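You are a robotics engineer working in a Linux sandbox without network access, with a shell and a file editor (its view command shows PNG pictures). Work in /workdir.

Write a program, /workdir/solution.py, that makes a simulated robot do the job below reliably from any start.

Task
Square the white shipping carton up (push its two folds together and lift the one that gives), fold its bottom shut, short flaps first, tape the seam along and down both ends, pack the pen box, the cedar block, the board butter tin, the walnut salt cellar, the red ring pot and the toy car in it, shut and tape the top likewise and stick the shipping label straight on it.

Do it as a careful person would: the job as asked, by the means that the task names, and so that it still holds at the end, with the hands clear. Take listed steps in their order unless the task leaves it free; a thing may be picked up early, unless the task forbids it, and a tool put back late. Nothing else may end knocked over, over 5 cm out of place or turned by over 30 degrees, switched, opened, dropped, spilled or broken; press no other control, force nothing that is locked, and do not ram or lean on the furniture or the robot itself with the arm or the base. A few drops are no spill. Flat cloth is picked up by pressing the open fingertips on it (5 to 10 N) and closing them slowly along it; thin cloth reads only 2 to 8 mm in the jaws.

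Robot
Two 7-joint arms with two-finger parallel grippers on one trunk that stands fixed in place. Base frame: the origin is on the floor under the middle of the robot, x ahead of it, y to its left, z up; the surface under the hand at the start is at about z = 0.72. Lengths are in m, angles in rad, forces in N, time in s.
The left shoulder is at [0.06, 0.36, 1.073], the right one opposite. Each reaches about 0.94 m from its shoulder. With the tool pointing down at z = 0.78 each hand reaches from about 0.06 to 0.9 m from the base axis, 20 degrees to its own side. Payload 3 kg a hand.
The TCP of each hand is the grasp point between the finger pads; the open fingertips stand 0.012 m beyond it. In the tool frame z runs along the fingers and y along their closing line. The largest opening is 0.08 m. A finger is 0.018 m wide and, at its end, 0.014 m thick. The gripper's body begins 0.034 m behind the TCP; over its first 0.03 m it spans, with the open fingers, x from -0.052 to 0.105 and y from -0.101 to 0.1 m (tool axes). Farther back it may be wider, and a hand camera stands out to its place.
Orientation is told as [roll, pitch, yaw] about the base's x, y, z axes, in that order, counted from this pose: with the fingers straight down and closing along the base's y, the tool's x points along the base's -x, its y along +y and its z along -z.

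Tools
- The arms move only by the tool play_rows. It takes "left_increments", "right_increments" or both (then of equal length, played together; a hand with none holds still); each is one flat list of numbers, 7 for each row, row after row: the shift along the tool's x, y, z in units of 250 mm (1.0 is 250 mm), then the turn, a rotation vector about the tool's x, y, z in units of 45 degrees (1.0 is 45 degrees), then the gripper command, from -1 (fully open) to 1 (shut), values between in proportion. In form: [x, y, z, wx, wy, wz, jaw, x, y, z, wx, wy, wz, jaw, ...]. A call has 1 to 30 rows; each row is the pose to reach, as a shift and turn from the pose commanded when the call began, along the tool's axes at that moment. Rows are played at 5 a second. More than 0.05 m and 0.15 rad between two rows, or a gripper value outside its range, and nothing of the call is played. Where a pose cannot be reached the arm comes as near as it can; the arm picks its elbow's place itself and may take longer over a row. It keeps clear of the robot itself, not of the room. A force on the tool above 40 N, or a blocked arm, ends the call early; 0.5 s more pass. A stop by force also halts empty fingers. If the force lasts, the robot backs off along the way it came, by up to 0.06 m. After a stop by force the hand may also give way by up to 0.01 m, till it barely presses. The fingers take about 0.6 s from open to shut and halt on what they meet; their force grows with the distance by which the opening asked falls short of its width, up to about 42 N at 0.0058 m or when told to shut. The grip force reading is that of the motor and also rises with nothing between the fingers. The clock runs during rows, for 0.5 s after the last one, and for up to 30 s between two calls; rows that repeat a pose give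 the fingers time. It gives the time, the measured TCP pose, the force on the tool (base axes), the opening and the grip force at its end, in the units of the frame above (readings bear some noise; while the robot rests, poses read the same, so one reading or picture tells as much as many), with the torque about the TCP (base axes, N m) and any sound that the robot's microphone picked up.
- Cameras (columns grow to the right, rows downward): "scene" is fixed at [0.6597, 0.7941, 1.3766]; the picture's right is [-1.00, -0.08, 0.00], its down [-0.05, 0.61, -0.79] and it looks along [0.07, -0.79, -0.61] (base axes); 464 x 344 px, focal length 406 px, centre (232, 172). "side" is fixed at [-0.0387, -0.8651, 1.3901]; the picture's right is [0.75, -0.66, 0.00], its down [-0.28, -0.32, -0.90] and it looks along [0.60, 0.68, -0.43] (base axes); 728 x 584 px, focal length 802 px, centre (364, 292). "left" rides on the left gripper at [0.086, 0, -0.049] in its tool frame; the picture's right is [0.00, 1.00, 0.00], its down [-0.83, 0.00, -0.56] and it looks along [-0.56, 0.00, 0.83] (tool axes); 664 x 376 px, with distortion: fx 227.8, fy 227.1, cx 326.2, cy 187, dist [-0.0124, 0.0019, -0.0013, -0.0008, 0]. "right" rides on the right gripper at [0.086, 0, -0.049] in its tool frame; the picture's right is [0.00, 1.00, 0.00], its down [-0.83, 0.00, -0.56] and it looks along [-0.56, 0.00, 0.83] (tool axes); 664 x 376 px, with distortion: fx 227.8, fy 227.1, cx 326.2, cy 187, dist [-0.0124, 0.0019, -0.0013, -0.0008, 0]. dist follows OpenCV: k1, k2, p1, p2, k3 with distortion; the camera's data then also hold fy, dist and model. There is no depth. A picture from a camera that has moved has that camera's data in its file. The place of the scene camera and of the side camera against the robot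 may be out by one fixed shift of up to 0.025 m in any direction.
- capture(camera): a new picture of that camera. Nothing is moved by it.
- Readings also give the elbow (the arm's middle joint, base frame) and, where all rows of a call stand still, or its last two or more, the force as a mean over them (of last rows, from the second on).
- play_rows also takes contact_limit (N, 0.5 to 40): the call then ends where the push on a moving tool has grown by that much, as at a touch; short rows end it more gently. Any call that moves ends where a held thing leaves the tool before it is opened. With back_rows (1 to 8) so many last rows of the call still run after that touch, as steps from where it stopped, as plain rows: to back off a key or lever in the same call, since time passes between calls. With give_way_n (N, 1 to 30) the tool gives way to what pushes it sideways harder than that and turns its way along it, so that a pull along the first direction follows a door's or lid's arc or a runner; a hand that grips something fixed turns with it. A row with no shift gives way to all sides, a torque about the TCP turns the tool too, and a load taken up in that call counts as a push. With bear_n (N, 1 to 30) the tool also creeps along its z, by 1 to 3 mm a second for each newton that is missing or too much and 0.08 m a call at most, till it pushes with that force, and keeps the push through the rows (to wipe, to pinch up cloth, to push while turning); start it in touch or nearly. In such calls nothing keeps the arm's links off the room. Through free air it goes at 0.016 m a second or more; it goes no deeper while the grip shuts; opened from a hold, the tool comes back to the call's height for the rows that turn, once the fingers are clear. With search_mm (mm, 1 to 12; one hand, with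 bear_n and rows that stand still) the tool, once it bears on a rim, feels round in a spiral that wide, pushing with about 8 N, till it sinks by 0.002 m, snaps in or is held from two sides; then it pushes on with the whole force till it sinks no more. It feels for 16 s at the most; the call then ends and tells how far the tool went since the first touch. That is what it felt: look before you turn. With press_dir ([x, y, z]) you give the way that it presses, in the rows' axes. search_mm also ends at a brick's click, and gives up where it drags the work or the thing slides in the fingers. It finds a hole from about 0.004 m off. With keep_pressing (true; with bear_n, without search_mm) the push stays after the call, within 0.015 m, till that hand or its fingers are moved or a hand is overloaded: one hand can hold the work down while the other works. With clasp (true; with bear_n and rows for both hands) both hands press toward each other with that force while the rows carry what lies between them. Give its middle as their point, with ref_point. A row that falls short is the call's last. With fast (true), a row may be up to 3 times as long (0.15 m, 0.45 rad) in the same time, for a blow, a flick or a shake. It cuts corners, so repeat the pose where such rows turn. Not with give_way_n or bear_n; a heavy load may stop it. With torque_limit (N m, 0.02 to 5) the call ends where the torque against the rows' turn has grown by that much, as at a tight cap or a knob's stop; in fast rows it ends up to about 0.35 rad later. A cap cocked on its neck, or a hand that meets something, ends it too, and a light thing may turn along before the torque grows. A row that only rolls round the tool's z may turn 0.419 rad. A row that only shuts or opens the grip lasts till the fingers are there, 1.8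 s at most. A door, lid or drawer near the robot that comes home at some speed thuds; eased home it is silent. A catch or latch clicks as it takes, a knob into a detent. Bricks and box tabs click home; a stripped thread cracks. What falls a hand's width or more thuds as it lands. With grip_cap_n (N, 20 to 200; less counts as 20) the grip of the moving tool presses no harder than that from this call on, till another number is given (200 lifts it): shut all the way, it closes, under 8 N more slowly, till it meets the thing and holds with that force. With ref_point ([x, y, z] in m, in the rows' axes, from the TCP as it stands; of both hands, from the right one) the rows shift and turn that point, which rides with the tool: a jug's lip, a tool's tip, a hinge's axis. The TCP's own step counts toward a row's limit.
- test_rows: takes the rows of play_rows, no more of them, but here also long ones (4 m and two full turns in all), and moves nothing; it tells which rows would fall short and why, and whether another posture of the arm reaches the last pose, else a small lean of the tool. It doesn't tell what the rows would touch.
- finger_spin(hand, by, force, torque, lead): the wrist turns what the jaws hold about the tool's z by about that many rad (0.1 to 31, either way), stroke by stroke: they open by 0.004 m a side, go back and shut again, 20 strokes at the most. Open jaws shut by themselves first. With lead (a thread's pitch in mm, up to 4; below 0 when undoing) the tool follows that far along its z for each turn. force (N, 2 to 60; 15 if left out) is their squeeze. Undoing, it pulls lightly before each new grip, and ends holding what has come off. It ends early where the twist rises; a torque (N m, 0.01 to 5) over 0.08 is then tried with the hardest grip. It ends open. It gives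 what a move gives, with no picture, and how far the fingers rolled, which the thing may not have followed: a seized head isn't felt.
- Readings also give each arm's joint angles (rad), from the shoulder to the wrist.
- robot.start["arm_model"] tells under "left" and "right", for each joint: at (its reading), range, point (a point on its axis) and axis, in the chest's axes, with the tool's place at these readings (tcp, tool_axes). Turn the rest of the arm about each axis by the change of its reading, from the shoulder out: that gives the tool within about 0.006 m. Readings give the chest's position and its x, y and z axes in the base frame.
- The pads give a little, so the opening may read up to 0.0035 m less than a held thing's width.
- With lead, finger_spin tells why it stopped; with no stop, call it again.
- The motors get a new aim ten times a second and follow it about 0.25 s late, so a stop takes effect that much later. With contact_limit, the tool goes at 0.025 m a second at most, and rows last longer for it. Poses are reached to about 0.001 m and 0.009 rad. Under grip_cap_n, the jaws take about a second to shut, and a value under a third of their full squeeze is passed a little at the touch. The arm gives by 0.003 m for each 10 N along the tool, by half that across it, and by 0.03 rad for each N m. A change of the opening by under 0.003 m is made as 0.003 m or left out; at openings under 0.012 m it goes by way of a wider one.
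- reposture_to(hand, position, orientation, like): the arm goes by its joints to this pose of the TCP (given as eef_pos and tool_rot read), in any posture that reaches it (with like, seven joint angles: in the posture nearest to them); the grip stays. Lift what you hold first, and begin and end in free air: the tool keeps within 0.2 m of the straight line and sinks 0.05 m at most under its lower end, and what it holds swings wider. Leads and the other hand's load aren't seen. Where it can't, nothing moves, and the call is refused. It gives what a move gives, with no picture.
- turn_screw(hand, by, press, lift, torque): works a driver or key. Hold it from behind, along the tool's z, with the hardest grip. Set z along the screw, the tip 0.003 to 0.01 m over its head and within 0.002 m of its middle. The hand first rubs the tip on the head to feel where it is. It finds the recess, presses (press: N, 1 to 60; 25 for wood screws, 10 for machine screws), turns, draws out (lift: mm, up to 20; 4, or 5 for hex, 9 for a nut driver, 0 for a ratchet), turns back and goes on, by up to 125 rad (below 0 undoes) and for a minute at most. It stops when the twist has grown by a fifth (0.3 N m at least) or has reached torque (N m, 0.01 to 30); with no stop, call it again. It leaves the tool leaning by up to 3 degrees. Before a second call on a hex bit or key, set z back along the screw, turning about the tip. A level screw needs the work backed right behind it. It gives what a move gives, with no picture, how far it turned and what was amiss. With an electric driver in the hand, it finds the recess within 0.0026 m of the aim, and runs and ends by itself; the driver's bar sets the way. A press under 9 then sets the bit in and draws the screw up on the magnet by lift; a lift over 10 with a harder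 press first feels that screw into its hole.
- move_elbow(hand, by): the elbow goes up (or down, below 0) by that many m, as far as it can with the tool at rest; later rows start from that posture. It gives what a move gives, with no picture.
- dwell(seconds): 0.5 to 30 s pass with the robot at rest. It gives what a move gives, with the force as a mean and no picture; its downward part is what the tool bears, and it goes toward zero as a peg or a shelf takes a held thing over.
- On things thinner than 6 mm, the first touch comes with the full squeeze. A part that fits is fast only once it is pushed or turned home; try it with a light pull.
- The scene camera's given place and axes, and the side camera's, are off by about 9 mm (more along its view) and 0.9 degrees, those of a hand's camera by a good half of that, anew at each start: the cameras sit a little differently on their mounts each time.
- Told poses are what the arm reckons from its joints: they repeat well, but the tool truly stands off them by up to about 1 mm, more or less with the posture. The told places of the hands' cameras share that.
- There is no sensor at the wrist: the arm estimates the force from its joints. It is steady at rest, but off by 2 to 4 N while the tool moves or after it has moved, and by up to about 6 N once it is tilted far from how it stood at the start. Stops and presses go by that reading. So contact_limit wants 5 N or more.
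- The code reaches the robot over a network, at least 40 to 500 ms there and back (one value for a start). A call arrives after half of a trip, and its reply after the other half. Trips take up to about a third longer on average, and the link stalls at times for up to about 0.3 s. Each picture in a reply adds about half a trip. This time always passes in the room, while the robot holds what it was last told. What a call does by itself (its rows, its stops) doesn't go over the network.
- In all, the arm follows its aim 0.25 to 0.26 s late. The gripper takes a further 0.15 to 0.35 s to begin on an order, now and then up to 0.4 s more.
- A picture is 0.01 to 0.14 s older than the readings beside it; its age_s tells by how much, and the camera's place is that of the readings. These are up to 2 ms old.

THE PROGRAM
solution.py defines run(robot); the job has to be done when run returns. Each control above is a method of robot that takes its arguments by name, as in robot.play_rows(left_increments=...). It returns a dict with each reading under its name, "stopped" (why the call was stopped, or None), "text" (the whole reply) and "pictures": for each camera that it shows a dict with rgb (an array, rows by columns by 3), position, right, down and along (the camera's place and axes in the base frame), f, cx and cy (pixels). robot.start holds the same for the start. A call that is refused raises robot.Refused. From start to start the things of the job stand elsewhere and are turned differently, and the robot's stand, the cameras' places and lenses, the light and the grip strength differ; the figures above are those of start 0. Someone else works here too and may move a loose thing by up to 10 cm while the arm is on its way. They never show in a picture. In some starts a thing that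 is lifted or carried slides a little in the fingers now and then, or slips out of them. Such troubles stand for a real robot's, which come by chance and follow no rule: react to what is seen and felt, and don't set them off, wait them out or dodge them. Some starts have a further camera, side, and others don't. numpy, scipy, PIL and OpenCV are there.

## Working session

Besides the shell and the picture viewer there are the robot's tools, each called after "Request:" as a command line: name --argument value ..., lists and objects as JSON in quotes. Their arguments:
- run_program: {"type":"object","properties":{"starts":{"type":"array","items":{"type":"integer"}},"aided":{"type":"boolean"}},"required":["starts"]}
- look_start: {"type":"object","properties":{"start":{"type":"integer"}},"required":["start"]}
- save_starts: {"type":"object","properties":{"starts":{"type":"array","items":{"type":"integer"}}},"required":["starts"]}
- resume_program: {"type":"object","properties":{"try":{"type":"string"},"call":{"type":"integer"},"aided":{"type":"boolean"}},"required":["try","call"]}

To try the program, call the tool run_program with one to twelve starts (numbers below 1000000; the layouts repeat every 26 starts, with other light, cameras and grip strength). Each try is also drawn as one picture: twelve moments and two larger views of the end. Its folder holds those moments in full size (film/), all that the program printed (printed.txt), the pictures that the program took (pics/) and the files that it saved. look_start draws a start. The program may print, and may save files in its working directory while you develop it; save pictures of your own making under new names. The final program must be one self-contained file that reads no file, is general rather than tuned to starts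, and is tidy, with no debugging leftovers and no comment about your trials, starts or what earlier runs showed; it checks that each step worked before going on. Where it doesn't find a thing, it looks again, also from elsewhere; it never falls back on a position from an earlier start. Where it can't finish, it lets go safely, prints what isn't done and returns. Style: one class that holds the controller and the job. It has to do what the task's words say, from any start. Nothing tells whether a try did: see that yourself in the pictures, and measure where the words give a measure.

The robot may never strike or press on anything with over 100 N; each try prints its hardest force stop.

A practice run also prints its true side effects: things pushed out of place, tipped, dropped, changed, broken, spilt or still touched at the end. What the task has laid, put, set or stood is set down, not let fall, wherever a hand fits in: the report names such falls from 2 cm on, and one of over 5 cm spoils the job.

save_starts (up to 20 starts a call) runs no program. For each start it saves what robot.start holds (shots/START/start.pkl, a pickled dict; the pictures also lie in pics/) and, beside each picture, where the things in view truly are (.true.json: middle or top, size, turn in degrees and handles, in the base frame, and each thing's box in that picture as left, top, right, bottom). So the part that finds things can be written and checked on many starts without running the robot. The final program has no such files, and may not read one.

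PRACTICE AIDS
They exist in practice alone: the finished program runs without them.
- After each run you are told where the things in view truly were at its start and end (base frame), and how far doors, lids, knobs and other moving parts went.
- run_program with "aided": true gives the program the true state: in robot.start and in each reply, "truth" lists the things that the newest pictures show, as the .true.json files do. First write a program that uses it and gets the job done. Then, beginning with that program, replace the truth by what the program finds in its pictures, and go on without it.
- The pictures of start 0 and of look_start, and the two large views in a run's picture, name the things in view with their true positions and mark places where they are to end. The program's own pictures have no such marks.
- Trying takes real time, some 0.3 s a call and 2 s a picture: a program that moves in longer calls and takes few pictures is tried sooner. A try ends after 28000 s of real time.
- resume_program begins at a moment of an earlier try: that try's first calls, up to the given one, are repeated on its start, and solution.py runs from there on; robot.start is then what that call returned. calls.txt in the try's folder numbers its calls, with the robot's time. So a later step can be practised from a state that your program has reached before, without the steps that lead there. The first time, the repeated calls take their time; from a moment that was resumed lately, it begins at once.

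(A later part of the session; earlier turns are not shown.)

Request:
run_program --starts '[0,2,3,4,5,6,7,8,9,10]' --aided true

```text
start 0: the program ran to its end; ended at 642 s after 353 calls; force stops 0; side effects: wj cellar is still touched; picture: runs/057_start0/film.png
truly, at the start (base frame, m): white shipping carton middle [0.688, -0.039, 0.722], turned -82.0 degrees; pen box middle [0.887, 0.225, 0.747], turned -89.0 degrees; white shipping carton inside top [0.644, -0.045, 0.808], turned -82.0 degrees; cedar block middle [0.72, 0.181, 0.746], turned -93.0 degrees; board butter tin middle [0.805, 0.273, 0.748], turned -90.0 degrees; walnut salt cellar middle [0.805, 0.179, 0.753], turned -90.0 degrees; red ring pot middle [0.72, 0.275, 0.752], turned -90.0 degrees; toy car middle [0.645, 0.225, 0.752], turned -86.0 degrees; shipping label middle [0.928, -0.304, 0.795], turned -91.0 degrees; order board middle [0.765, 0.225, 0.727], turned -90.0 degrees; white shipping carton back bottom flap middle [0.619, -0.22, 0.732], turned to 0.0 degrees (shut 90.0, open 0.0); white shipping carton right bottom flap middle [0.628, -0.255, 0.725], turned to -0.0 degrees (shut 90.0, open 0.0); white shipping carton back wall middle [0.712, -0.207, 0.732], turned to 178.0 degrees (shut 90.0, open 0.0); white shipping carton right wall middle [0.717, -0.242, 0.725], turned to 2.0 degrees (shut 90.0, open 0.0); white shipping carton left bottom flap middle [0.594, -0.017, 0.729], turned to 0.0 degrees (shut 90.0, open 0.0); white shipping carton front bottom flap middle [0.595, -0.052, 0.722], turned to 0.0 degrees (shut 90.0, open 0.0)
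truly, at the end (base frame, m): white shipping carton middle [0.658, -0.165, 0.772], turned 169.0 degrees; pen box middle [0.887, 0.225, 0.747], turned -89.0 degrees; white shipping carton inside top [0.675, -0.079, 0.728], turned 169.0 degrees; cedar block middle [0.637, -0.035, 0.738], turned -105.0 degrees; board butter tin middle [0.766, -0.063, 0.74], turned -86.0 degrees; walnut salt cellar middle [0.818, 0.245, 0.753], turned -88.0 degrees; red ring pot middle [0.58, -0.089, 0.745], turned -111.0 degrees; toy car middle [0.594, -0.026, 0.744], turned -108.0 degrees; shipping label middle [0.928, -0.304, 0.795], turned -91.0 degrees; order board middle [0.765, 0.225, 0.727], turned -90.0 degrees; carton leaflet middle [1.071, 0.246, 0.853], turned -94.0 degrees; white shipping carton back wall middle [0.692, 0.006, 0.772], turned to 90.2 degrees (shut 90.0, open 0.0); white shipping carton back top flap middle [0.691, 0.005, 0.866], turned to 0.9 degrees (shut 90.0, open 0.0); white shipping carton back bottom flap middle [0.683, -0.037, 0.722], turned to 90.1 degrees (shut 90.0, open 0.0); white shipping carton front top flap middle [0.658, -0.164, 0.866], turned to 0.3 degrees (shut 90.0, open 0.0); white shipping carton left wall middle [0.794, -0.103, 0.772], turned to 89.8 degrees (shut 90.0, open 0.0)
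truly, parts that move: white shipping carton back bottom flap turns from 90 (shut) to 0 (open) degrees: 0 at the start, -1.3 to 90.2 on the way, 90.1 at the end; white shipping carton right bottom flap turns from 90 (shut) to 0 (open) degrees: -0 at the start, -0 to 123.5 on the way, 89.8 at the end; white shipping carton back wall turns from 90 (shut) to 0 (open) degrees: 178 at the start, 45 to 178 on the way, 90.2 at the end; white shipping carton right wall turns from 90 (shut) to 0 (open) degrees: 2 at the start, 2 to 135 on the way, 89.8 at the end; white shipping carton left bottom flap turns from 90 (shut) to 0 (open) degrees: 0 at the start, -0.1 to 121.9 on the way, 89.8 at the end; white shipping carton front bottom flap turns from 90 (shut) to 0 (open) degrees: 0 at the start, -1 to 90.3 on the way, 90.1 at the end; white shipping carton left wall turns from 90 (shut) to 0 (open) degrees: 2 at the start, 2 to 92.7 on the way, 89.8 at the end; white shipping carton left top flap turns from 90 (shut) to 0 (open) degrees: 0 at the start, -1.5 to 0 on the way, -1.5 at the end
TROUBLE stopped in row 1 (left hand): the force on the tool changed by as much as was asked; the commanded pose now lies on the row's line, as far along as the tool got ['pack:988', 'pick:937', 'draw_nearer:926', 'move:236'] pack-box 349
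== end call=353 t=642 real=724

start 2: the program ran to its end; ended at 992 s after 536 calls; force stops 0; side effects: none; picture: runs/057_start2/film.png
truly, at the start (base frame, m): white shipping carton middle [0.719, -0.033, 0.722], turned -90.0 degrees; pen box middle [0.887, 0.225, 0.747], turned -89.0 degrees; white shipping carton inside top [0.674, -0.033, 0.808], turned -90.0 degrees; cedar block middle [0.72, 0.181, 0.746], turned -93.0 degrees; board butter tin middle [0.805, 0.273, 0.748], turned -90.0 degrees; walnut salt cellar middle [0.805, 0.179, 0.753], turned -90.0 degrees; red ring pot middle [0.72, 0.275, 0.752], turned -90.0 degrees; toy car middle [0.645, 0.225, 0.752], turned -86.0 degrees; shipping label middle [0.941, -0.307, 0.795], turned -88.0 degrees; white shipping carton back bottom flap middle [0.625, -0.203, 0.732], turned to 0.0 degrees (shut 90.0, open 0.0); white shipping carton right bottom flap middle [0.629, -0.238, 0.725], turned to -0.0 degrees (shut 90.0, open 0.0); white shipping carton front bottom flap middle [0.625, -0.033, 0.722], turned to 0.0 degrees (shut 90.0, open 0.0); white shipping carton back wall middle [0.719, -0.202, 0.732], turned to 178.0 degrees (shut 90.0, open 0.0); white shipping carton left bottom flap middle [0.629, 0.002, 0.729], turned to 0.0 degrees (shut 90.0, open 0.0); white shipping carton right wall middle [0.719, -0.238, 0.725], turned to 2.0 degrees (shut 90.0, open 0.0); white shipping carton left wall middle [0.719, 0.003, 0.729], turned to 2.0 degrees (shut 90.0, open 0.0)
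truly, at the end (base frame, m): white shipping carton middle [0.676, -0.087, 0.772], turned -176.0 degrees; pen box middle [0.677, 0.0, 0.735], turned -85.0 degrees; white shipping carton inside top [0.67, -0.001, 0.728], turned -176.0 degrees; cedar block middle [0.622, 0.031, 0.738], turned -87.0 degrees; board butter tin middle [0.753, 0.031, 0.74], turned -94.0 degrees; walnut salt cellar middle [0.758, -0.026, 0.746], turned -90.0 degrees; red ring pot middle [0.582, -0.037, 0.745], turned -97.0 degrees; toy car middle [0.578, 0.028, 0.744], turned -92.0 degrees; shipping label middle [0.66, 0.042, 0.825], turned -86.0 degrees; white shipping carton back top flap middle [0.666, 0.043, 0.823], turned to 90.2 degrees (shut 90.0, open 0.0); white shipping carton front top flap middle [0.673, -0.044, 0.823], turned to 90.2 degrees (shut 90.0, open 0.0); white shipping carton right top flap middle [0.591, -0.006, 0.819], turned to 89.9 degrees (shut 90.0, open 0.0); white shipping carton back wall middle [0.663, 0.086, 0.772], turned to 90.2 degrees (shut 90.0, open 0.0); white shipping carton right wall middle [0.548, -0.01, 0.772], turned to 89.8 degrees (shut 90.0, open 0.0); white shipping carton left top flap middle [0.748, 0.005, 0.819], turned to 89.9 degrees (shut 90.0, open 0.0); white shipping carton right bottom flap middle [0.591, -0.006, 0.725], turned to 89.7 degrees (shut 90.0, open 0.0)
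truly, parts that move: white shipping carton back bottom flap turns from 90 (shut) to 0 (open) degrees: 0 at the start, -0.2 to 90.3 on the way, 90 at the end; white shipping carton right bottom flap turns from 90 (shut) to 0 (open) degrees: -0 at the start, -0 to 124.3 on the way, 89.7 at the end; white shipping carton front bottom flap turns from 90 (shut) to 0 (open) degrees: 0 at the start, -0.7 to 90.3 on the way, 90 at the end; white shipping carton back wall turns from 90 (shut) to 0 (open) degrees: 178 at the start, 45 to 178 on the way, 90.2 at the end; white shipping carton left bottom flap turns from 90 (shut) to 0 (open) degrees: 0 at the start, -0.2 to 123.3 on the way, 89.7 at the end; white shipping carton right wall turns from 90 (shut) to 0 (open) degrees: 2 at the start, 2 to 135 on the way, 89.8 at the end; white shipping carton left wall turns from 90 (shut) to 0 (open) degrees: 2 at the start, 2 to 91.4 on the way, 89.8 at the end; white shipping carton right top flap turns from 90 (shut) to 0 (open) degrees: -0 at the start, -0 to 123.1 on the way, 89.9 at the end
== end call=536 t=991 real=1266

start 3: the program ran to its end; ended at 1153 s after 536 calls; force stops 0; side effects: none; picture: runs/057_start3/film.png
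truly, at the start (base frame, m): white shipping carton middle [0.686, -0.066, 0.722], turned -79.0 degrees; pen box middle [0.908, 0.206, 0.747], turned -97.0 degrees; white shipping carton inside top [0.642, -0.074, 0.808], turned -79.0 degrees; cedar block middle [0.736, 0.185, 0.746], turned -101.0 degrees; board butter tin middle [0.833, 0.265, 0.748], turned -98.0 degrees; walnut salt cellar middle [0.82, 0.172, 0.753], turned -98.0 degrees; red ring pot middle [0.749, 0.278, 0.752], turned -98.0 degrees; toy car middle [0.668, 0.239, 0.752], turned -94.0 degrees; shipping label middle [0.952, -0.303, 0.795], turned -85.0 degrees; white shipping carton back bottom flap middle [0.625, -0.25, 0.732], turned to 0.0 degrees (shut 90.0, open 0.0); white shipping carton right bottom flap middle [0.635, -0.284, 0.725], turned to -0.0 degrees (shut 90.0, open 0.0); white shipping carton front bottom flap middle [0.594, -0.083, 0.722], turned to 0.0 degrees (shut 90.0, open 0.0); white shipping carton back wall middle [0.717, -0.233, 0.732], turned to 178.0 degrees (shut 90.0, open 0.0); white shipping carton left bottom flap middle [0.591, -0.048, 0.729], turned to 0.0 degrees (shut 90.0, open 0.0); white shipping carton right wall middle [0.724, -0.267, 0.725], turned to 2.0 degrees (shut 90.0, open 0.0); white shipping carton left wall middle [0.68, -0.031, 0.729], turned to 2.0 degrees (shut 90.0, open 0.0)
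truly, at the end (base frame, m): white shipping carton middle [0.677, -0.087, 0.772], turned -174.0 degrees; pen box middle [0.673, 0.001, 0.735], turned -84.0 degrees; white shipping carton inside top [0.668, 0.0, 0.728], turned -174.0 degrees; cedar block middle [0.617, 0.03, 0.738], turned -89.0 degrees; board butter tin middle [0.748, 0.035, 0.74], turned -99.0 degrees; walnut salt cellar middle [0.753, -0.023, 0.746], turned -94.0 degrees; red ring pot middle [0.578, -0.039, 0.745], turned -98.0 degrees; toy car middle [0.575, 0.025, 0.744], turned -89.0 degrees; shipping label middle [0.658, 0.041, 0.825], turned -84.0 degrees; white shipping carton back top flap middle [0.663, 0.043, 0.823], turned to 90.2 degrees (shut 90.0, open 0.0); white shipping carton front top flap middle [0.672, -0.044, 0.823], turned to 90.2 degrees (shut 90.0, open 0.0); white shipping carton right top flap middle [0.589, -0.008, 0.819], turned to 89.9 degrees (shut 90.0, open 0.0); white shipping carton back wall middle [0.658, 0.086, 0.772], turned to 90.3 degrees (shut 90.0, open 0.0); white shipping carton right wall middle [0.546, -0.013, 0.772], turned to 89.7 degrees (shut 90.0, open 0.0); white shipping carton left top flap middle [0.746, 0.008, 0.819], turned to 89.9 degrees (shut 90.0, open 0.0); white shipping carton right bottom flap middle [0.589, -0.008, 0.725], turned to 89.7 degrees (shut 90.0, open 0.0)
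truly, parts that move: white shipping carton back bottom flap turns from 90 (shut) to 0 (open) degrees: 0 at the start, -0.3 to 90.3 on the way, 90 at the end; white shipping carton right bottom flap turns from 90 (shut) to 0 (open) degrees: -0 at the start, -0 to 123.9 on the way, 89.7 at the end; white shipping carton front bottom flap turns from 90 (shut) to 0 (open) degrees: 0 at the start, -0.3 to 90.2 on the way, 90 at the end; white shipping carton back wall turns from 90 (shut) to 0 (open) degrees: 178 at the start, 45 to 178 on the way, 90.3 at the end; white shipping carton left bottom flap turns from 90 (shut) to 0 (open) degrees: 0 at the start, -0.2 to 122.7 on the way, 89.7 at the end; white shipping carton right wall turns from 90 (shut) to 0 (open) degrees: 2 at the start, 2 to 135 on the way, 89.7 at the end; white shipping carton left wall turns from 90 (shut) to 0 (open) degrees: 2 at the start, 2 to 91.2 on the way, 89.7 at the end; white shipping carton left top flap turns from 90 (shut) to 0 (open) degrees: 0 at the start, -1.7 to 122.1 on the way, 89.9 at the end
== end call=536 t=1151 real=1413

start 4: the program ran to its end; ended at 1040 s after 536 calls; force stops 0; side effects: none; picture: runs/057_start4/film.png
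truly, at the start (base frame, m): white shipping carton middle [0.721, -0.053, 0.722], turned -92.0 degrees; pen box middle [0.887, 0.225, 0.747], turned -89.0 degrees; white shipping carton inside top [0.677, -0.051, 0.808], turned -92.0 degrees; cedar block middle [0.72, 0.181, 0.746], turned -93.0 degrees; board butter tin middle [0.805, 0.273, 0.748], turned -90.0 degrees; walnut salt cellar middle [0.805, 0.179, 0.753], turned -90.0 degrees; red ring pot middle [0.72, 0.275, 0.752], turned -90.0 degrees; toy car middle [0.645, 0.225, 0.752], turned -86.0 degrees; shipping label middle [0.951, -0.301, 0.795], turned -86.0 degrees; white shipping carton back bottom flap middle [0.621, -0.218, 0.732], turned to 0.0 degrees (shut 90.0, open 0.0); white shipping carton right bottom flap middle [0.623, -0.254, 0.725], turned to -0.0 degrees (shut 90.0, open 0.0); white shipping carton front bottom flap middle [0.628, -0.049, 0.722], turned to 0.0 degrees (shut 90.0, open 0.0); white shipping carton left bottom flap middle [0.633, -0.014, 0.729], turned to 0.0 degrees (shut 90.0, open 0.0); white shipping carton back wall middle [0.714, -0.222, 0.732], turned to 178.0 degrees (shut 90.0, open 0.0); white shipping carton right wall middle [0.713, -0.258, 0.725], turned to 2.0 degrees (shut 90.0, open 0.0); white shipping carton left wall middle [0.723, -0.018, 0.729], turned to 2.0 degrees (shut 90.0, open 0.0)
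truly, at the end (base frame, m): white shipping carton middle [0.677, -0.087, 0.772], turned -176.0 degrees; pen box middle [0.676, 0.0, 0.735], turned -86.0 degrees; white shipping carton inside top [0.67, 0.0, 0.728], turned -176.0 degrees; cedar block middle [0.622, 0.034, 0.738], turned -90.0 degrees; board butter tin middle [0.752, 0.039, 0.74], turned -78.0 degrees; walnut salt cellar middle [0.756, -0.024, 0.746], turned -82.0 degrees; red ring pot middle [0.582, -0.036, 0.745], turned -89.0 degrees; toy car middle [0.58, 0.028, 0.744], turned -91.0 degrees; shipping label middle [0.661, 0.041, 0.825], turned -86.0 degrees; white shipping carton back top flap middle [0.666, 0.043, 0.823], turned to 90.2 degrees (shut 90.0, open 0.0); white shipping carton front top flap middle [0.673, -0.044, 0.823], turned to 90.1 degrees (shut 90.0, open 0.0); white shipping carton right top flap middle [0.592, -0.006, 0.819], turned to 89.9 degrees (shut 90.0, open 0.0); white shipping carton back wall middle [0.663, 0.086, 0.772], turned to 90.2 degrees (shut 90.0, open 0.0); white shipping carton right wall middle [0.548, -0.009, 0.772], turned to 89.8 degrees (shut 90.0, open 0.0); white shipping carton left top flap middle [0.748, 0.006, 0.819], turned to 89.9 degrees (shut 90.0, open 0.0); white shipping carton right bottom flap middle [0.592, -0.006, 0.725], turned to 89.7 degrees (shut 90.0, open 0.0)
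truly, parts that move: white shipping carton back bottom flap turns from 90 (shut) to 0 (open) degrees: 0 at the start, -0.3 to 90.3 on the way, 90 at the end; white shipping carton right bottom flap turns from 90 (shut) to 0 (open) degrees: -0 at the start, -0 to 123.9 on the way, 89.7 at the end; white shipping carton front bottom flap turns from 90 (shut) to 0 (open) degrees: 0 at the start, -0.3 to 90.3 on the way, 90 at the end; white shipping carton left bottom flap turns from 90 (shut) to 0 (open) degrees: 0 at the start, -0.2 to 122.7 on the way, 89.7 at the end; white shipping carton back wall turns from 90 (shut) to 0 (open) degrees: 178 at the start, 45 to 178 on the way, 90.2 at the end; white shipping carton right wall turns from 90 (shut) to 0 (open) degrees: 2 at the start, 2 to 135 on the way, 89.8 at the end; white shipping carton left wall turns from 90 (shut) to 0 (open) degrees: 2 at the start, 2 to 90.4 on the way, 89.8 at the end; white shipping carton right top flap turns from 90 (shut) to 0 (open) degrees: -0 at the start, -0 to 125 on the way, 89.9 at the end
== end call=536 t=1040 real=1319

start 5: the program ran to its end; ended at 1063 s after 536 calls; force stops 0; side effects: none; picture: runs/057_start5/film.png
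truly, at the start (base frame, m): white shipping carton middle [0.683, -0.055, 0.722], turned -77.0 degrees; pen box middle [0.929, 0.218, 0.747], turned -93.0 degrees; white shipping carton inside top [0.639, -0.066, 0.808], turned -77.0 degrees; cedar block middle [0.759, 0.184, 0.746], turned -97.0 degrees; board butter tin middle [0.85, 0.271, 0.748], turned -94.0 degrees; walnut salt cellar middle [0.844, 0.177, 0.753], turned -94.0 degrees; red ring pot middle [0.765, 0.278, 0.752], turned -94.0 degrees; toy car middle [0.687, 0.233, 0.752], turned -90.0 degrees; shipping label middle [0.933, -0.254, 0.795], turned -111.0 degrees; white shipping carton back bottom flap middle [0.63, -0.242, 0.732], turned to 0.0 degrees (shut 90.0, open 0.0); white shipping carton front bottom flap middle [0.591, -0.077, 0.722], turned to 0.0 degrees (shut 90.0, open 0.0); white shipping carton back wall middle [0.721, -0.221, 0.732], turned to 178.0 degrees (shut 90.0, open 0.0); white shipping carton left bottom flap middle [0.587, -0.042, 0.729], turned to 0.0 degrees (shut 90.0, open 0.0); order board middle [0.807, 0.225, 0.727], turned -94.0 degrees; white shipping carton left wall middle [0.675, -0.021, 0.729], turned to 2.0 degrees (shut 90.0, open 0.0); white shipping carton back top flap middle [0.812, -0.2, 0.732], turned to 0.0 degrees (shut 90.0, open 0.0)
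truly, at the end (base frame, m): white shipping carton middle [0.678, -0.088, 0.772], turned -176.0 degrees; pen box middle [0.677, -0.001, 0.735], turned -86.0 degrees; white shipping carton inside top [0.672, -0.001, 0.728], turned -176.0 degrees; cedar block middle [0.623, 0.032, 0.738], turned -90.0 degrees; board butter tin middle [0.755, 0.032, 0.74], turned -100.0 degrees; walnut salt cellar middle [0.759, -0.027, 0.746], turned -95.0 degrees; red ring pot middle [0.582, -0.036, 0.745], turned -95.0 degrees; toy car middle [0.581, 0.028, 0.744], turned -91.0 degrees; shipping label middle [0.664, 0.041, 0.825], turned -86.0 degrees; white shipping carton back top flap middle [0.668, 0.043, 0.823], turned to 90.2 degrees (shut 90.0, open 0.0); white shipping carton front top flap middle [0.675, -0.045, 0.823], turned to 90.2 degrees (shut 90.0, open 0.0); white shipping carton right top flap middle [0.593, -0.007, 0.819], turned to 89.9 degrees (shut 90.0, open 0.0); white shipping carton back wall middle [0.665, 0.086, 0.772], turned to 90.2 degrees (shut 90.0, open 0.0); white shipping carton right wall middle [0.55, -0.01, 0.772], turned to 89.8 degrees (shut 90.0, open 0.0); white shipping carton left top flap middle [0.75, 0.005, 0.819], turned to 89.9 degrees (shut 90.0, open 0.0); white shipping carton back bottom flap middle [0.668, 0.043, 0.722], turned to 90.0 degrees (shut 90.0, open 0.0)
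truly, parts that move: white shipping carton back bottom flap turns from 90 (shut) to 0 (open) degrees: 0 at the start, -1.8 to 90.3 on the way, 90 at the end; white shipping carton front bottom flap turns from 90 (shut) to 0 (open) degrees: 0 at the start, -0.7 to 90.3 on the way, 90 at the end; white shipping carton back wall turns from 90 (shut) to 0 (open) degrees: 178 at the start, 45 to 178 on the way, 90.2 at the end; white shipping carton left bottom flap turns from 90 (shut) to 0 (open) degrees: 0 at the start, -0.1 to 122.6 on the way, 89.7 at the end; white shipping carton left wall turns from 90 (shut) to 0 (open) degrees: 2 at the start, 2 to 135 on the way, 89.8 at the end; white shipping carton back top flap turns from 90 (shut) to 0 (open) degrees: 0 at the start, 0 to 90.3 on the way, 90.2 at the end; white shipping carton left top flap turns from 90 (shut) to 0 (open) degrees: 0 at the start, -1.7 to 122.6 on the way, 89.9 at the end; white shipping carton front top flap turns from 90 (shut) to 0 (open) degrees: 0 at the start, 0 to 90.3 on the way, 90.2 at the end
== end call=536 t=1062 real=1332

start 6: the program ran to its end; ended at 1156 s after 536 calls; force stops 0; side effects: none; picture: runs/057_start6/film.png
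truly, at the start (base frame, m): white shipping carton middle [0.724, -0.068, 0.722], turned -90.0 degrees; pen box middle [0.86, 0.211, 0.747], turned -94.0 degrees; white shipping carton inside top [0.679, -0.068, 0.808], turned -90.0 degrees; cedar block middle [0.69, 0.183, 0.746], turned -98.0 degrees; board butter tin middle [0.783, 0.266, 0.748], turned -95.0 degrees; walnut salt cellar middle [0.774, 0.173, 0.753], turned -95.0 degrees; red ring pot middle [0.699, 0.276, 0.752], turned -95.0 degrees; toy car middle [0.619, 0.234, 0.752], turned -91.0 degrees; shipping label middle [0.927, -0.315, 0.795], turned -89.0 degrees; white shipping carton back bottom flap middle [0.629, -0.238, 0.732], turned to 0.0 degrees (shut 90.0, open 0.0); white shipping carton right bottom flap middle [0.633, -0.273, 0.725], turned to -0.0 degrees (shut 90.0, open 0.0); white shipping carton back wall middle [0.723, -0.238, 0.732], turned to 178.0 degrees (shut 90.0, open 0.0); order board middle [0.739, 0.222, 0.727], turned -95.0 degrees; white shipping carton right wall middle [0.723, -0.273, 0.725], turned to 2.0 degrees (shut 90.0, open 0.0); white shipping carton front bottom flap middle [0.63, -0.068, 0.722], turned to 0.0 degrees (shut 90.0, open 0.0); white shipping carton left bottom flap middle [0.634, -0.033, 0.729], turned to 0.0 degrees (shut 90.0, open 0.0)
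truly, at the end (base frame, m): white shipping carton middle [0.676, -0.086, 0.772], turned -175.0 degrees; pen box middle [0.674, 0.001, 0.735], turned -84.0 degrees; white shipping carton inside top [0.668, 0.001, 0.728], turned -175.0 degrees; cedar block middle [0.62, 0.033, 0.738], turned -91.0 degrees; board butter tin middle [0.751, 0.035, 0.74], turned -100.0 degrees; walnut salt cellar middle [0.754, -0.024, 0.746], turned -94.0 degrees; red ring pot middle [0.581, -0.035, 0.745], turned -95.0 degrees; toy car middle [0.575, 0.03, 0.744], turned -97.0 degrees; shipping label middle [0.66, 0.041, 0.825], turned -84.0 degrees; white shipping carton back top flap middle [0.664, 0.044, 0.823], turned to 90.2 degrees (shut 90.0, open 0.0); white shipping carton front top flap middle [0.672, -0.043, 0.823], turned to 90.1 degrees (shut 90.0, open 0.0); white shipping carton right top flap middle [0.59, -0.006, 0.819], turned to 89.9 degrees (shut 90.0, open 0.0); white shipping carton back wall middle [0.66, 0.087, 0.772], turned to 90.3 degrees (shut 90.0, open 0.0); white shipping carton right wall middle [0.547, -0.01, 0.772], turned to 89.7 degrees (shut 90.0, open 0.0); white shipping carton left top flap middle [0.746, 0.008, 0.819], turned to 89.9 degrees (shut 90.0, open 0.0); white shipping carton right bottom flap middle [0.59, -0.006, 0.725], turned to 89.7 degrees (shut 90.0, open 0.0)
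truly, parts that move: white shipping carton back bottom flap turns from 90 (shut) to 0 (open) degrees: 0 at the start, -2.7 to 90.3 on the way, 90 at the end; white shipping carton right bottom flap turns from 90 (shut) to 0 (open) degrees: -0 at the start, -0 to 124.7 on the way, 89.7 at the end; white shipping carton back wall turns from 90 (shut) to 0 (open) degrees: 178 at the start, 45 to 178 on the way, 90.3 at the end; white shipping carton right wall turns from 90 (shut) to 0 (open) degrees: 2 at the start, 2 to 135 on the way, 89.7 at the end; white shipping carton front bottom flap turns from 90 (shut) to 0 (open) degrees: 0 at the start, -0.7 to 90.3 on the way, 90 at the end; white shipping carton left bottom flap turns from 90 (shut) to 0 (open) degrees: 0 at the start, -0.2 to 121 on the way, 89.7 at the end; white shipping carton left wall turns from 90 (shut) to 0 (open) degrees: 2 at the start, 2 to 91.2 on the way, 89.7 at the end; white shipping carton right top flap turns from 90 (shut) to 0 (open) degrees: -0 at the start, -0.3 to 122.3 on the way, 89.9 at the end
== end call=536 t=1154 real=1445

start 7: the program ran to its end; ended at 124 s after 73 calls; force stops 1, the hardest at 45 N; side effects: wj carton left bottom is still touched; wj carton back bottom is still touched; picture: runs/057_start7/film.png
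truly, at the start (base frame, m): white shipping carton middle [0.69, -0.063, 0.722], turned -90.0 degrees; pen box middle [0.887, 0.225, 0.747], turned -89.0 degrees; white shipping carton inside top [0.645, -0.062, 0.808], turned -90.0 degrees; cedar block middle [0.72, 0.181, 0.746], turned -93.0 degrees; board butter tin middle [0.805, 0.273, 0.748], turned -90.0 degrees; walnut salt cellar middle [0.805, 0.179, 0.753], turned -90.0 degrees; red ring pot middle [0.72, 0.275, 0.752], turned -90.0 degrees; toy car middle [0.645, 0.225, 0.752], turned -86.0 degrees; shipping label middle [0.949, -0.26, 0.795], turned -87.0 degrees; white shipping carton back bottom flap middle [0.595, -0.232, 0.732], turned to 0.0 degrees (shut 90.0, open 0.0); white shipping carton front bottom flap middle [0.596, -0.062, 0.722], turned to 0.0 degrees (shut 90.0, open 0.0); white shipping carton right bottom flap middle [0.599, -0.267, 0.725], turned to -0.0 degrees (shut 90.0, open 0.0); white shipping carton left bottom flap middle [0.6, -0.027, 0.729], turned to 0.0 degrees (shut 90.0, open 0.0); white shipping carton back wall middle [0.689, -0.232, 0.732], turned to 178.0 degrees (shut 90.0, open 0.0); white shipping carton right wall middle [0.689, -0.268, 0.725], turned to 2.0 degrees (shut 90.0, open 0.0); white shipping carton left wall middle [0.69, -0.027, 0.729], turned to 2.0 degrees (shut 90.0, open 0.0)
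truly, at the end (base frame, m): white shipping carton middle [0.576, -0.082, 0.856], turned -88.0 degrees; pen box middle [0.887, 0.225, 0.747], turned -89.0 degrees; white shipping carton inside top [0.663, -0.079, 0.901], turned -88.0 degrees; cedar block middle [0.72, 0.181, 0.746], turned -93.0 degrees; board butter tin middle [0.805, 0.273, 0.748], turned -90.0 degrees; walnut salt cellar middle [0.805, 0.179, 0.753], turned -90.0 degrees; red ring pot middle [0.72, 0.275, 0.752], turned -90.0 degrees; toy car middle [0.645, 0.225, 0.752], turned -86.0 degrees; shipping label middle [0.949, -0.26, 0.795], turned -87.0 degrees; white shipping carton left bottom flap middle [0.659, 0.0, 0.917], turned to 71.8 degrees (shut 90.0, open 0.0); white shipping carton back bottom flap middle [0.749, -0.08, 0.95], turned to 0.5 degrees (shut 90.0, open 0.0); white shipping carton back wall middle [0.75, -0.08, 0.856], turned to 91.5 degrees (shut 90.0, open 0.0); white shipping carton left wall middle [0.659, 0.041, 0.856], turned to 88.5 degrees (shut 90.0, open 0.0); white shipping carton front bottom flap middle [0.576, -0.082, 0.95], turned to -0.6 degrees (shut 90.0, open 0.0); white shipping carton right bottom flap middle [0.667, -0.164, 0.922], turned to 63.7 degrees (shut 90.0, open 0.0); white shipping carton back top flap middle [0.748, -0.08, 0.763], turned to 2.5 degrees (shut 90.0, open 0.0)
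truly, parts that move: white shipping carton back bottom flap turns from 90 (shut) to 0 (open) degrees: 0 at the start, -0.6 to 1.3 on the way, 0.5 at the end; white shipping carton front bottom flap turns from 90 (shut) to 0 (open) degrees: 0 at the start, -0.6 to 0 on the way, -0.6 at the end; white shipping carton right bottom flap turns from 90 (shut) to 0 (open) degrees: -0 at the start, -0 to 123.5 on the way, 63.7 at the end; white shipping carton left bottom flap turns from 90 (shut) to 0 (open) degrees: 0 at the start, -0.1 to 72.3 on the way, 71.8 at the end; white shipping carton back wall turns from 90 (shut) to 0 (open) degrees: 178 at the start, 45 to 178 on the way, 91.5 at the end; white shipping carton right wall turns from 90 (shut) to 0 (open) degrees: 2 at the start, 2 to 135 on the way, 87.7 at the end; white shipping carton left wall turns from 90 (shut) to 0 (open) degrees: 2 at the start, 2 to 91.7 on the way, 88.5 at the end; white shipping carton back top flap turns from 90 (shut) to 0 (open) degrees: 0 at the start, 0 to 2.7 on the way, 2.5 at the end
TROUBLE stopped in row 21 (right hand): the force on the tool passed its limit at 45 N (the readings are from after the stop); the commanded pose is now the measured one ['fold_short_flaps:745', 'move:236'] fold_short_flaps 70
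== end call=73 t=123 real=150

start 8: the program ran to its end; ended at 132 s after 73 calls; force stops 1, the hardest at 42 N; side effects: wj carton left bottom is still touched; wj carton back bottom is still touched; picture: runs/057_start8/film.png
truly, at the start (base frame, m): white shipping carton middle [0.733, -0.043, 0.722], turned -88.0 degrees; pen box middle [0.924, 0.21, 0.747], turned -97.0 degrees; white shipping carton inside top [0.688, -0.045, 0.808], turned -88.0 degrees; cedar block middle [0.752, 0.191, 0.746], turned -101.0 degrees; board butter tin middle [0.849, 0.27, 0.748], turned -98.0 degrees; walnut salt cellar middle [0.836, 0.177, 0.753], turned -98.0 degrees; red ring pot middle [0.766, 0.284, 0.752], turned -98.0 degrees; toy car middle [0.684, 0.246, 0.752], turned -94.0 degrees; shipping label middle [0.94, -0.288, 0.795], turned -87.0 degrees; white shipping carton back bottom flap middle [0.644, -0.216, 0.732], turned to 0.0 degrees (shut 90.0, open 0.0); white shipping carton front bottom flap middle [0.639, -0.046, 0.722], turned to 0.0 degrees (shut 90.0, open 0.0); white shipping carton left bottom flap middle [0.642, -0.011, 0.729], turned to 0.0 degrees (shut 90.0, open 0.0); white shipping carton right bottom flap middle [0.649, -0.251, 0.725], turned to -0.0 degrees (shut 90.0, open 0.0); white shipping carton back wall middle [0.738, -0.213, 0.732], turned to 178.0 degrees (shut 90.0, open 0.0); white shipping carton left wall middle [0.731, -0.008, 0.729], turned to 2.0 degrees (shut 90.0, open 0.0); white shipping carton right wall middle [0.739, -0.249, 0.725], turned to 2.0 degrees (shut 90.0, open 0.0)
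truly, at the end (base frame, m): white shipping carton middle [0.573, -0.08, 0.856], turned -87.0 degrees; pen box middle [0.924, 0.21, 0.747], turned -97.0 degrees; white shipping carton inside top [0.66, -0.076, 0.901], turned -87.0 degrees; cedar block middle [0.752, 0.191, 0.746], turned -101.0 degrees; board butter tin middle [0.849, 0.27, 0.748], turned -98.0 degrees; walnut salt cellar middle [0.836, 0.177, 0.753], turned -98.0 degrees; red ring pot middle [0.766, 0.284, 0.752], turned -98.0 degrees; toy car middle [0.684, 0.246, 0.752], turned -94.0 degrees; shipping label middle [0.94, -0.288, 0.795], turned -87.0 degrees; white shipping carton left bottom flap middle [0.655, 0.002, 0.917], turned to 71.6 degrees (shut 90.0, open 0.0); white shipping carton back bottom flap middle [0.747, -0.078, 0.95], turned to 0.4 degrees (shut 90.0, open 0.0); white shipping carton back wall middle [0.747, -0.078, 0.856], turned to 92.3 degrees (shut 90.0, open 0.0); white shipping carton left wall middle [0.654, 0.043, 0.856], turned to 87.7 degrees (shut 90.0, open 0.0); white shipping carton front bottom flap middle [0.573, -0.08, 0.95], turned to -0.8 degrees (shut 90.0, open 0.0); white shipping carton right bottom flap middle [0.666, -0.162, 0.923], turned to 63.1 degrees (shut 90.0, open 0.0); white shipping carton back top flap middle [0.745, -0.078, 0.763], turned to 2.3 degrees (shut 90.0, open 0.0)
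truly, parts that move: white shipping carton back bottom flap turns from 90 (shut) to 0 (open) degrees: 0 at the start, -0.7 to 0.6 on the way, 0.4 at the end; white shipping carton front bottom flap turns from 90 (shut) to 0 (open) degrees: 0 at the start, -0.8 to 0 on the way, -0.8 at the end; white shipping carton left bottom flap turns from 90 (shut) to 0 (open) degrees: 0 at the start, -0.1 to 72 on the way, 71.6 at the end; white shipping carton right bottom flap turns from 90 (shut) to 0 (open) degrees: -0 at the start, -0 to 122.6 on the way, 63.1 at the end; white shipping carton back wall turns from 90 (shut) to 0 (open) degrees: 178 at the start, 45 to 178 on the way, 92.3 at the end; white shipping carton left wall turns from 90 (shut) to 0 (open) degrees: 2 at the start, 2 to 91 on the way, 87.7 at the end; white shipping carton right wall turns from 90 (shut) to 0 (open) degrees: 2 at the start, 2 to 135 on the way, 87.7 at the end; white shipping carton right top flap turns from 90 (shut) to 0 (open) degrees: -0 at the start, -0 to -0 on the way, -0 at the end
TROUBLE stopped in row 21 (right hand): the force on the tool passed its limit at 42 N (the readings are from after the stop); the commanded pose is now the measured one ['fold_short_flaps:745', 'move:236'] fold_short_flaps 70
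== end call=73 t=131 real=163

start 9: the program ran to its end; ended at 985 s after 536 calls; force stops 0; side effects: none; picture: runs/057_start9/film.png
truly, at the start (base frame, m): white shipping carton middle [0.74, -0.035, 0.722], turned -90.0 degrees; pen box middle [0.887, 0.225, 0.747], turned -89.0 degrees; white shipping carton inside top [0.695, -0.035, 0.808], turned -90.0 degrees; cedar block middle [0.72, 0.181, 0.746], turned -93.0 degrees; board butter tin middle [0.805, 0.273, 0.748], turned -90.0 degrees; walnut salt cellar middle [0.805, 0.179, 0.753], turned -90.0 degrees; red ring pot middle [0.72, 0.275, 0.752], turned -90.0 degrees; toy car middle [0.645, 0.225, 0.752], turned -86.0 degrees; shipping label middle [0.924, -0.32, 0.795], turned -90.0 degrees; white shipping carton back bottom flap middle [0.646, -0.205, 0.732], turned to 0.0 degrees (shut 90.0, open 0.0); white shipping carton right bottom flap middle [0.65, -0.24, 0.725], turned to -0.0 degrees (shut 90.0, open 0.0); white shipping carton back wall middle [0.74, -0.205, 0.732], turned to 178.0 degrees (shut 90.0, open 0.0); white shipping carton right wall middle [0.74, -0.24, 0.725], turned to 2.0 degrees (shut 90.0, open 0.0); white shipping carton front bottom flap middle [0.646, -0.035, 0.722], turned to 0.0 degrees (shut 90.0, open 0.0); order board middle [0.765, 0.225, 0.727], turned -90.0 degrees; white shipping carton left bottom flap middle [0.65, 0.0, 0.729], turned to 0.0 degrees (shut 90.0, open 0.0)
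truly, at the end (base frame, m): white shipping carton middle [0.677, -0.086, 0.772], turned -175.0 degrees; pen box middle [0.675, 0.001, 0.735], turned -85.0 degrees; white shipping carton inside top [0.669, 0.001, 0.728], turned -175.0 degrees; cedar block middle [0.62, 0.031, 0.738], turned -88.0 degrees; board butter tin middle [0.75, 0.037, 0.74], turned -85.0 degrees; walnut salt cellar middle [0.756, -0.02, 0.746], turned -82.0 degrees; red ring pot middle [0.581, -0.036, 0.745], turned -93.0 degrees; toy car middle [0.576, 0.029, 0.744], turned -93.0 degrees; shipping label middle [0.659, 0.041, 0.825], turned -84.0 degrees; white shipping carton back top flap middle [0.665, 0.044, 0.823], turned to 90.1 degrees (shut 90.0, open 0.0); white shipping carton front top flap middle [0.673, -0.043, 0.823], turned to 90.1 degrees (shut 90.0, open 0.0); white shipping carton right top flap middle [0.591, -0.006, 0.819], turned to 89.8 degrees (shut 90.0, open 0.0); white shipping carton back wall middle [0.661, 0.087, 0.772], turned to 90.4 degrees (shut 90.0, open 0.0); white shipping carton right wall middle [0.548, -0.01, 0.772], turned to 89.6 degrees (shut 90.0, open 0.0); white shipping carton left top flap middle [0.747, 0.008, 0.819], turned to 89.8 degrees (shut 90.0, open 0.0); white shipping carton right bottom flap middle [0.591, -0.006, 0.725], turned to 89.7 degrees (shut 90.0, open 0.0)
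truly, parts that move: white shipping carton back bottom flap turns from 90 (shut) to 0 (open) degrees: 0 at the start, -0.3 to 90.3 on the way, 90 at the end; white shipping carton right bottom flap turns from 90 (shut) to 0 (open) degrees: -0 at the start, -0 to 123.2 on the way, 89.7 at the end; white shipping carton back wall turns from 90 (shut) to 0 (open) degrees: 178 at the start, 45 to 178 on the way, 90.4 at the end; white shipping carton right wall turns from 90 (shut) to 0 (open) degrees: 2 at the start, 2 to 135 on the way, 89.6 at the end; white shipping carton front bottom flap turns from 90 (shut) to 0 (open) degrees: 0 at the start, -0.8 to 90.3 on the way, 90 at the end; white shipping carton left bottom flap turns from 90 (shut) to 0 (open) degrees: 0 at the start, -0.1 to 122.3 on the way, 89.7 at the end; white shipping carton left wall turns from 90 (shut) to 0 (open) degrees: 2 at the start, 2 to 90.9 on the way, 89.6 at the end; white shipping carton left top flap turns from 90 (shut) to 0 (open) degrees: 0 at the start, -1.7 to 121.8 on the way, 89.8 at the end
== end call=536 t=984 real=1265

start 10: the program ran to its end; ended at 1067 s after 536 calls; force stops 0; side effects: none; picture: runs/057_start10/film.png
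truly, at the start (base frame, m): white shipping carton middle [0.74, -0.035, 0.722], turned -90.0 degrees; pen box middle [0.887, 0.225, 0.747], turned -89.0 degrees; white shipping carton inside top [0.695, -0.035, 0.808], turned -90.0 degrees; cedar block middle [0.72, 0.181, 0.746], turned -93.0 degrees; board butter tin middle [0.805, 0.273, 0.748], turned -90.0 degrees; walnut salt cellar middle [0.805, 0.179, 0.753], turned -90.0 degrees; red ring pot middle [0.72, 0.275, 0.752], turned -90.0 degrees; toy car middle [0.645, 0.225, 0.752], turned -86.0 degrees; shipping label middle [0.924, -0.32, 0.795], turned -90.0 degrees; white shipping carton back bottom flap middle [0.646, -0.205, 0.732], turned to 0.0 degrees (shut 90.0, open 0.0); white shipping carton right bottom flap middle [0.65, -0.24, 0.725], turned to -0.0 degrees (shut 90.0, open 0.0); white shipping carton back wall middle [0.74, -0.205, 0.732], turned to 178.0 degrees (shut 90.0, open 0.0); white shipping carton front bottom flap middle [0.646, -0.035, 0.722], turned to 0.0 degrees (shut 90.0, open 0.0); white shipping carton right wall middle [0.74, -0.24, 0.725], turned to 2.0 degrees (shut 90.0, open 0.0); white shipping carton left bottom flap middle [0.65, 0.0, 0.729], turned to 0.0 degrees (shut 90.0, open 0.0); white shipping carton left wall middle [0.74, 0.0, 0.729], turned to 2.0 degrees (shut 90.0, open 0.0)
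truly, at the end (base frame, m): white shipping carton middle [0.678, -0.087, 0.772], turned -176.0 degrees; pen box middle [0.677, 0.001, 0.735], turned -86.0 degrees; white shipping carton inside top [0.671, 0.0, 0.728], turned -176.0 degrees; cedar block middle [0.622, 0.033, 0.738], turned -91.0 degrees; board butter tin middle [0.754, 0.038, 0.74], turned -82.0 degrees; walnut salt cellar middle [0.758, -0.025, 0.746], turned -86.0 degrees; red ring pot middle [0.582, -0.035, 0.745], turned -95.0 degrees; toy car middle [0.578, 0.03, 0.744], turned -94.0 degrees; shipping label middle [0.662, 0.041, 0.825], turned -85.0 degrees; white shipping carton back top flap middle [0.668, 0.043, 0.823], turned to 90.2 degrees (shut 90.0, open 0.0); white shipping carton front top flap middle [0.675, -0.044, 0.823], turned to 90.2 degrees (shut 90.0, open 0.0); white shipping carton right top flap middle [0.593, -0.006, 0.819], turned to 89.9 degrees (shut 90.0, open 0.0); white shipping carton back wall middle [0.664, 0.086, 0.772], turned to 90.2 degrees (shut 90.0, open 0.0); white shipping carton right wall middle [0.55, -0.01, 0.772], turned to 89.8 degrees (shut 90.0, open 0.0); white shipping carton left top flap middle [0.75, 0.006, 0.819], turned to 89.9 degrees (shut 90.0, open 0.0); white shipping carton right bottom flap middle [0.593, -0.006, 0.725], turned to 89.7 degrees (shut 90.0, open 0.0)
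truly, parts that move: white shipping carton back bottom flap turns from 90 (shut) to 0 (open) degrees: 0 at the start, -0.5 to 90.3 on the way, 90 at the end; white shipping carton right bottom flap turns from 90 (shut) to 0 (open) degrees: -0 at the start, -0 to 124.3 on the way, 89.7 at the end; white shipping carton back wall turns from 90 (shut) to 0 (open) degrees: 178 at the start, 45 to 178 on the way, 90.2 at the end; white shipping carton front bottom flap turns from 90 (shut) to 0 (open) degrees: 0 at the start, -0.5 to 90.3 on the way, 90 at the end; white shipping carton right wall turns from 90 (shut) to 0 (open) degrees: 2 at the start, 2 to 135 on the way, 89.8 at the end; white shipping carton left bottom flap turns from 90 (shut) to 0 (open) degrees: 0 at the start, -0.1 to 123.3 on the way, 89.7 at the end; white shipping carton left wall turns from 90 (shut) to 0 (open) degrees: 2 at the start, 2 to 91.6 on the way, 89.8 at the end; white shipping carton left top flap turns from 90 (shut) to 0 (open) degrees: 0 at the start, -1.7 to 122.7 on the way, 89.9 at the end
== end call=536 t=1065 real=1313
```

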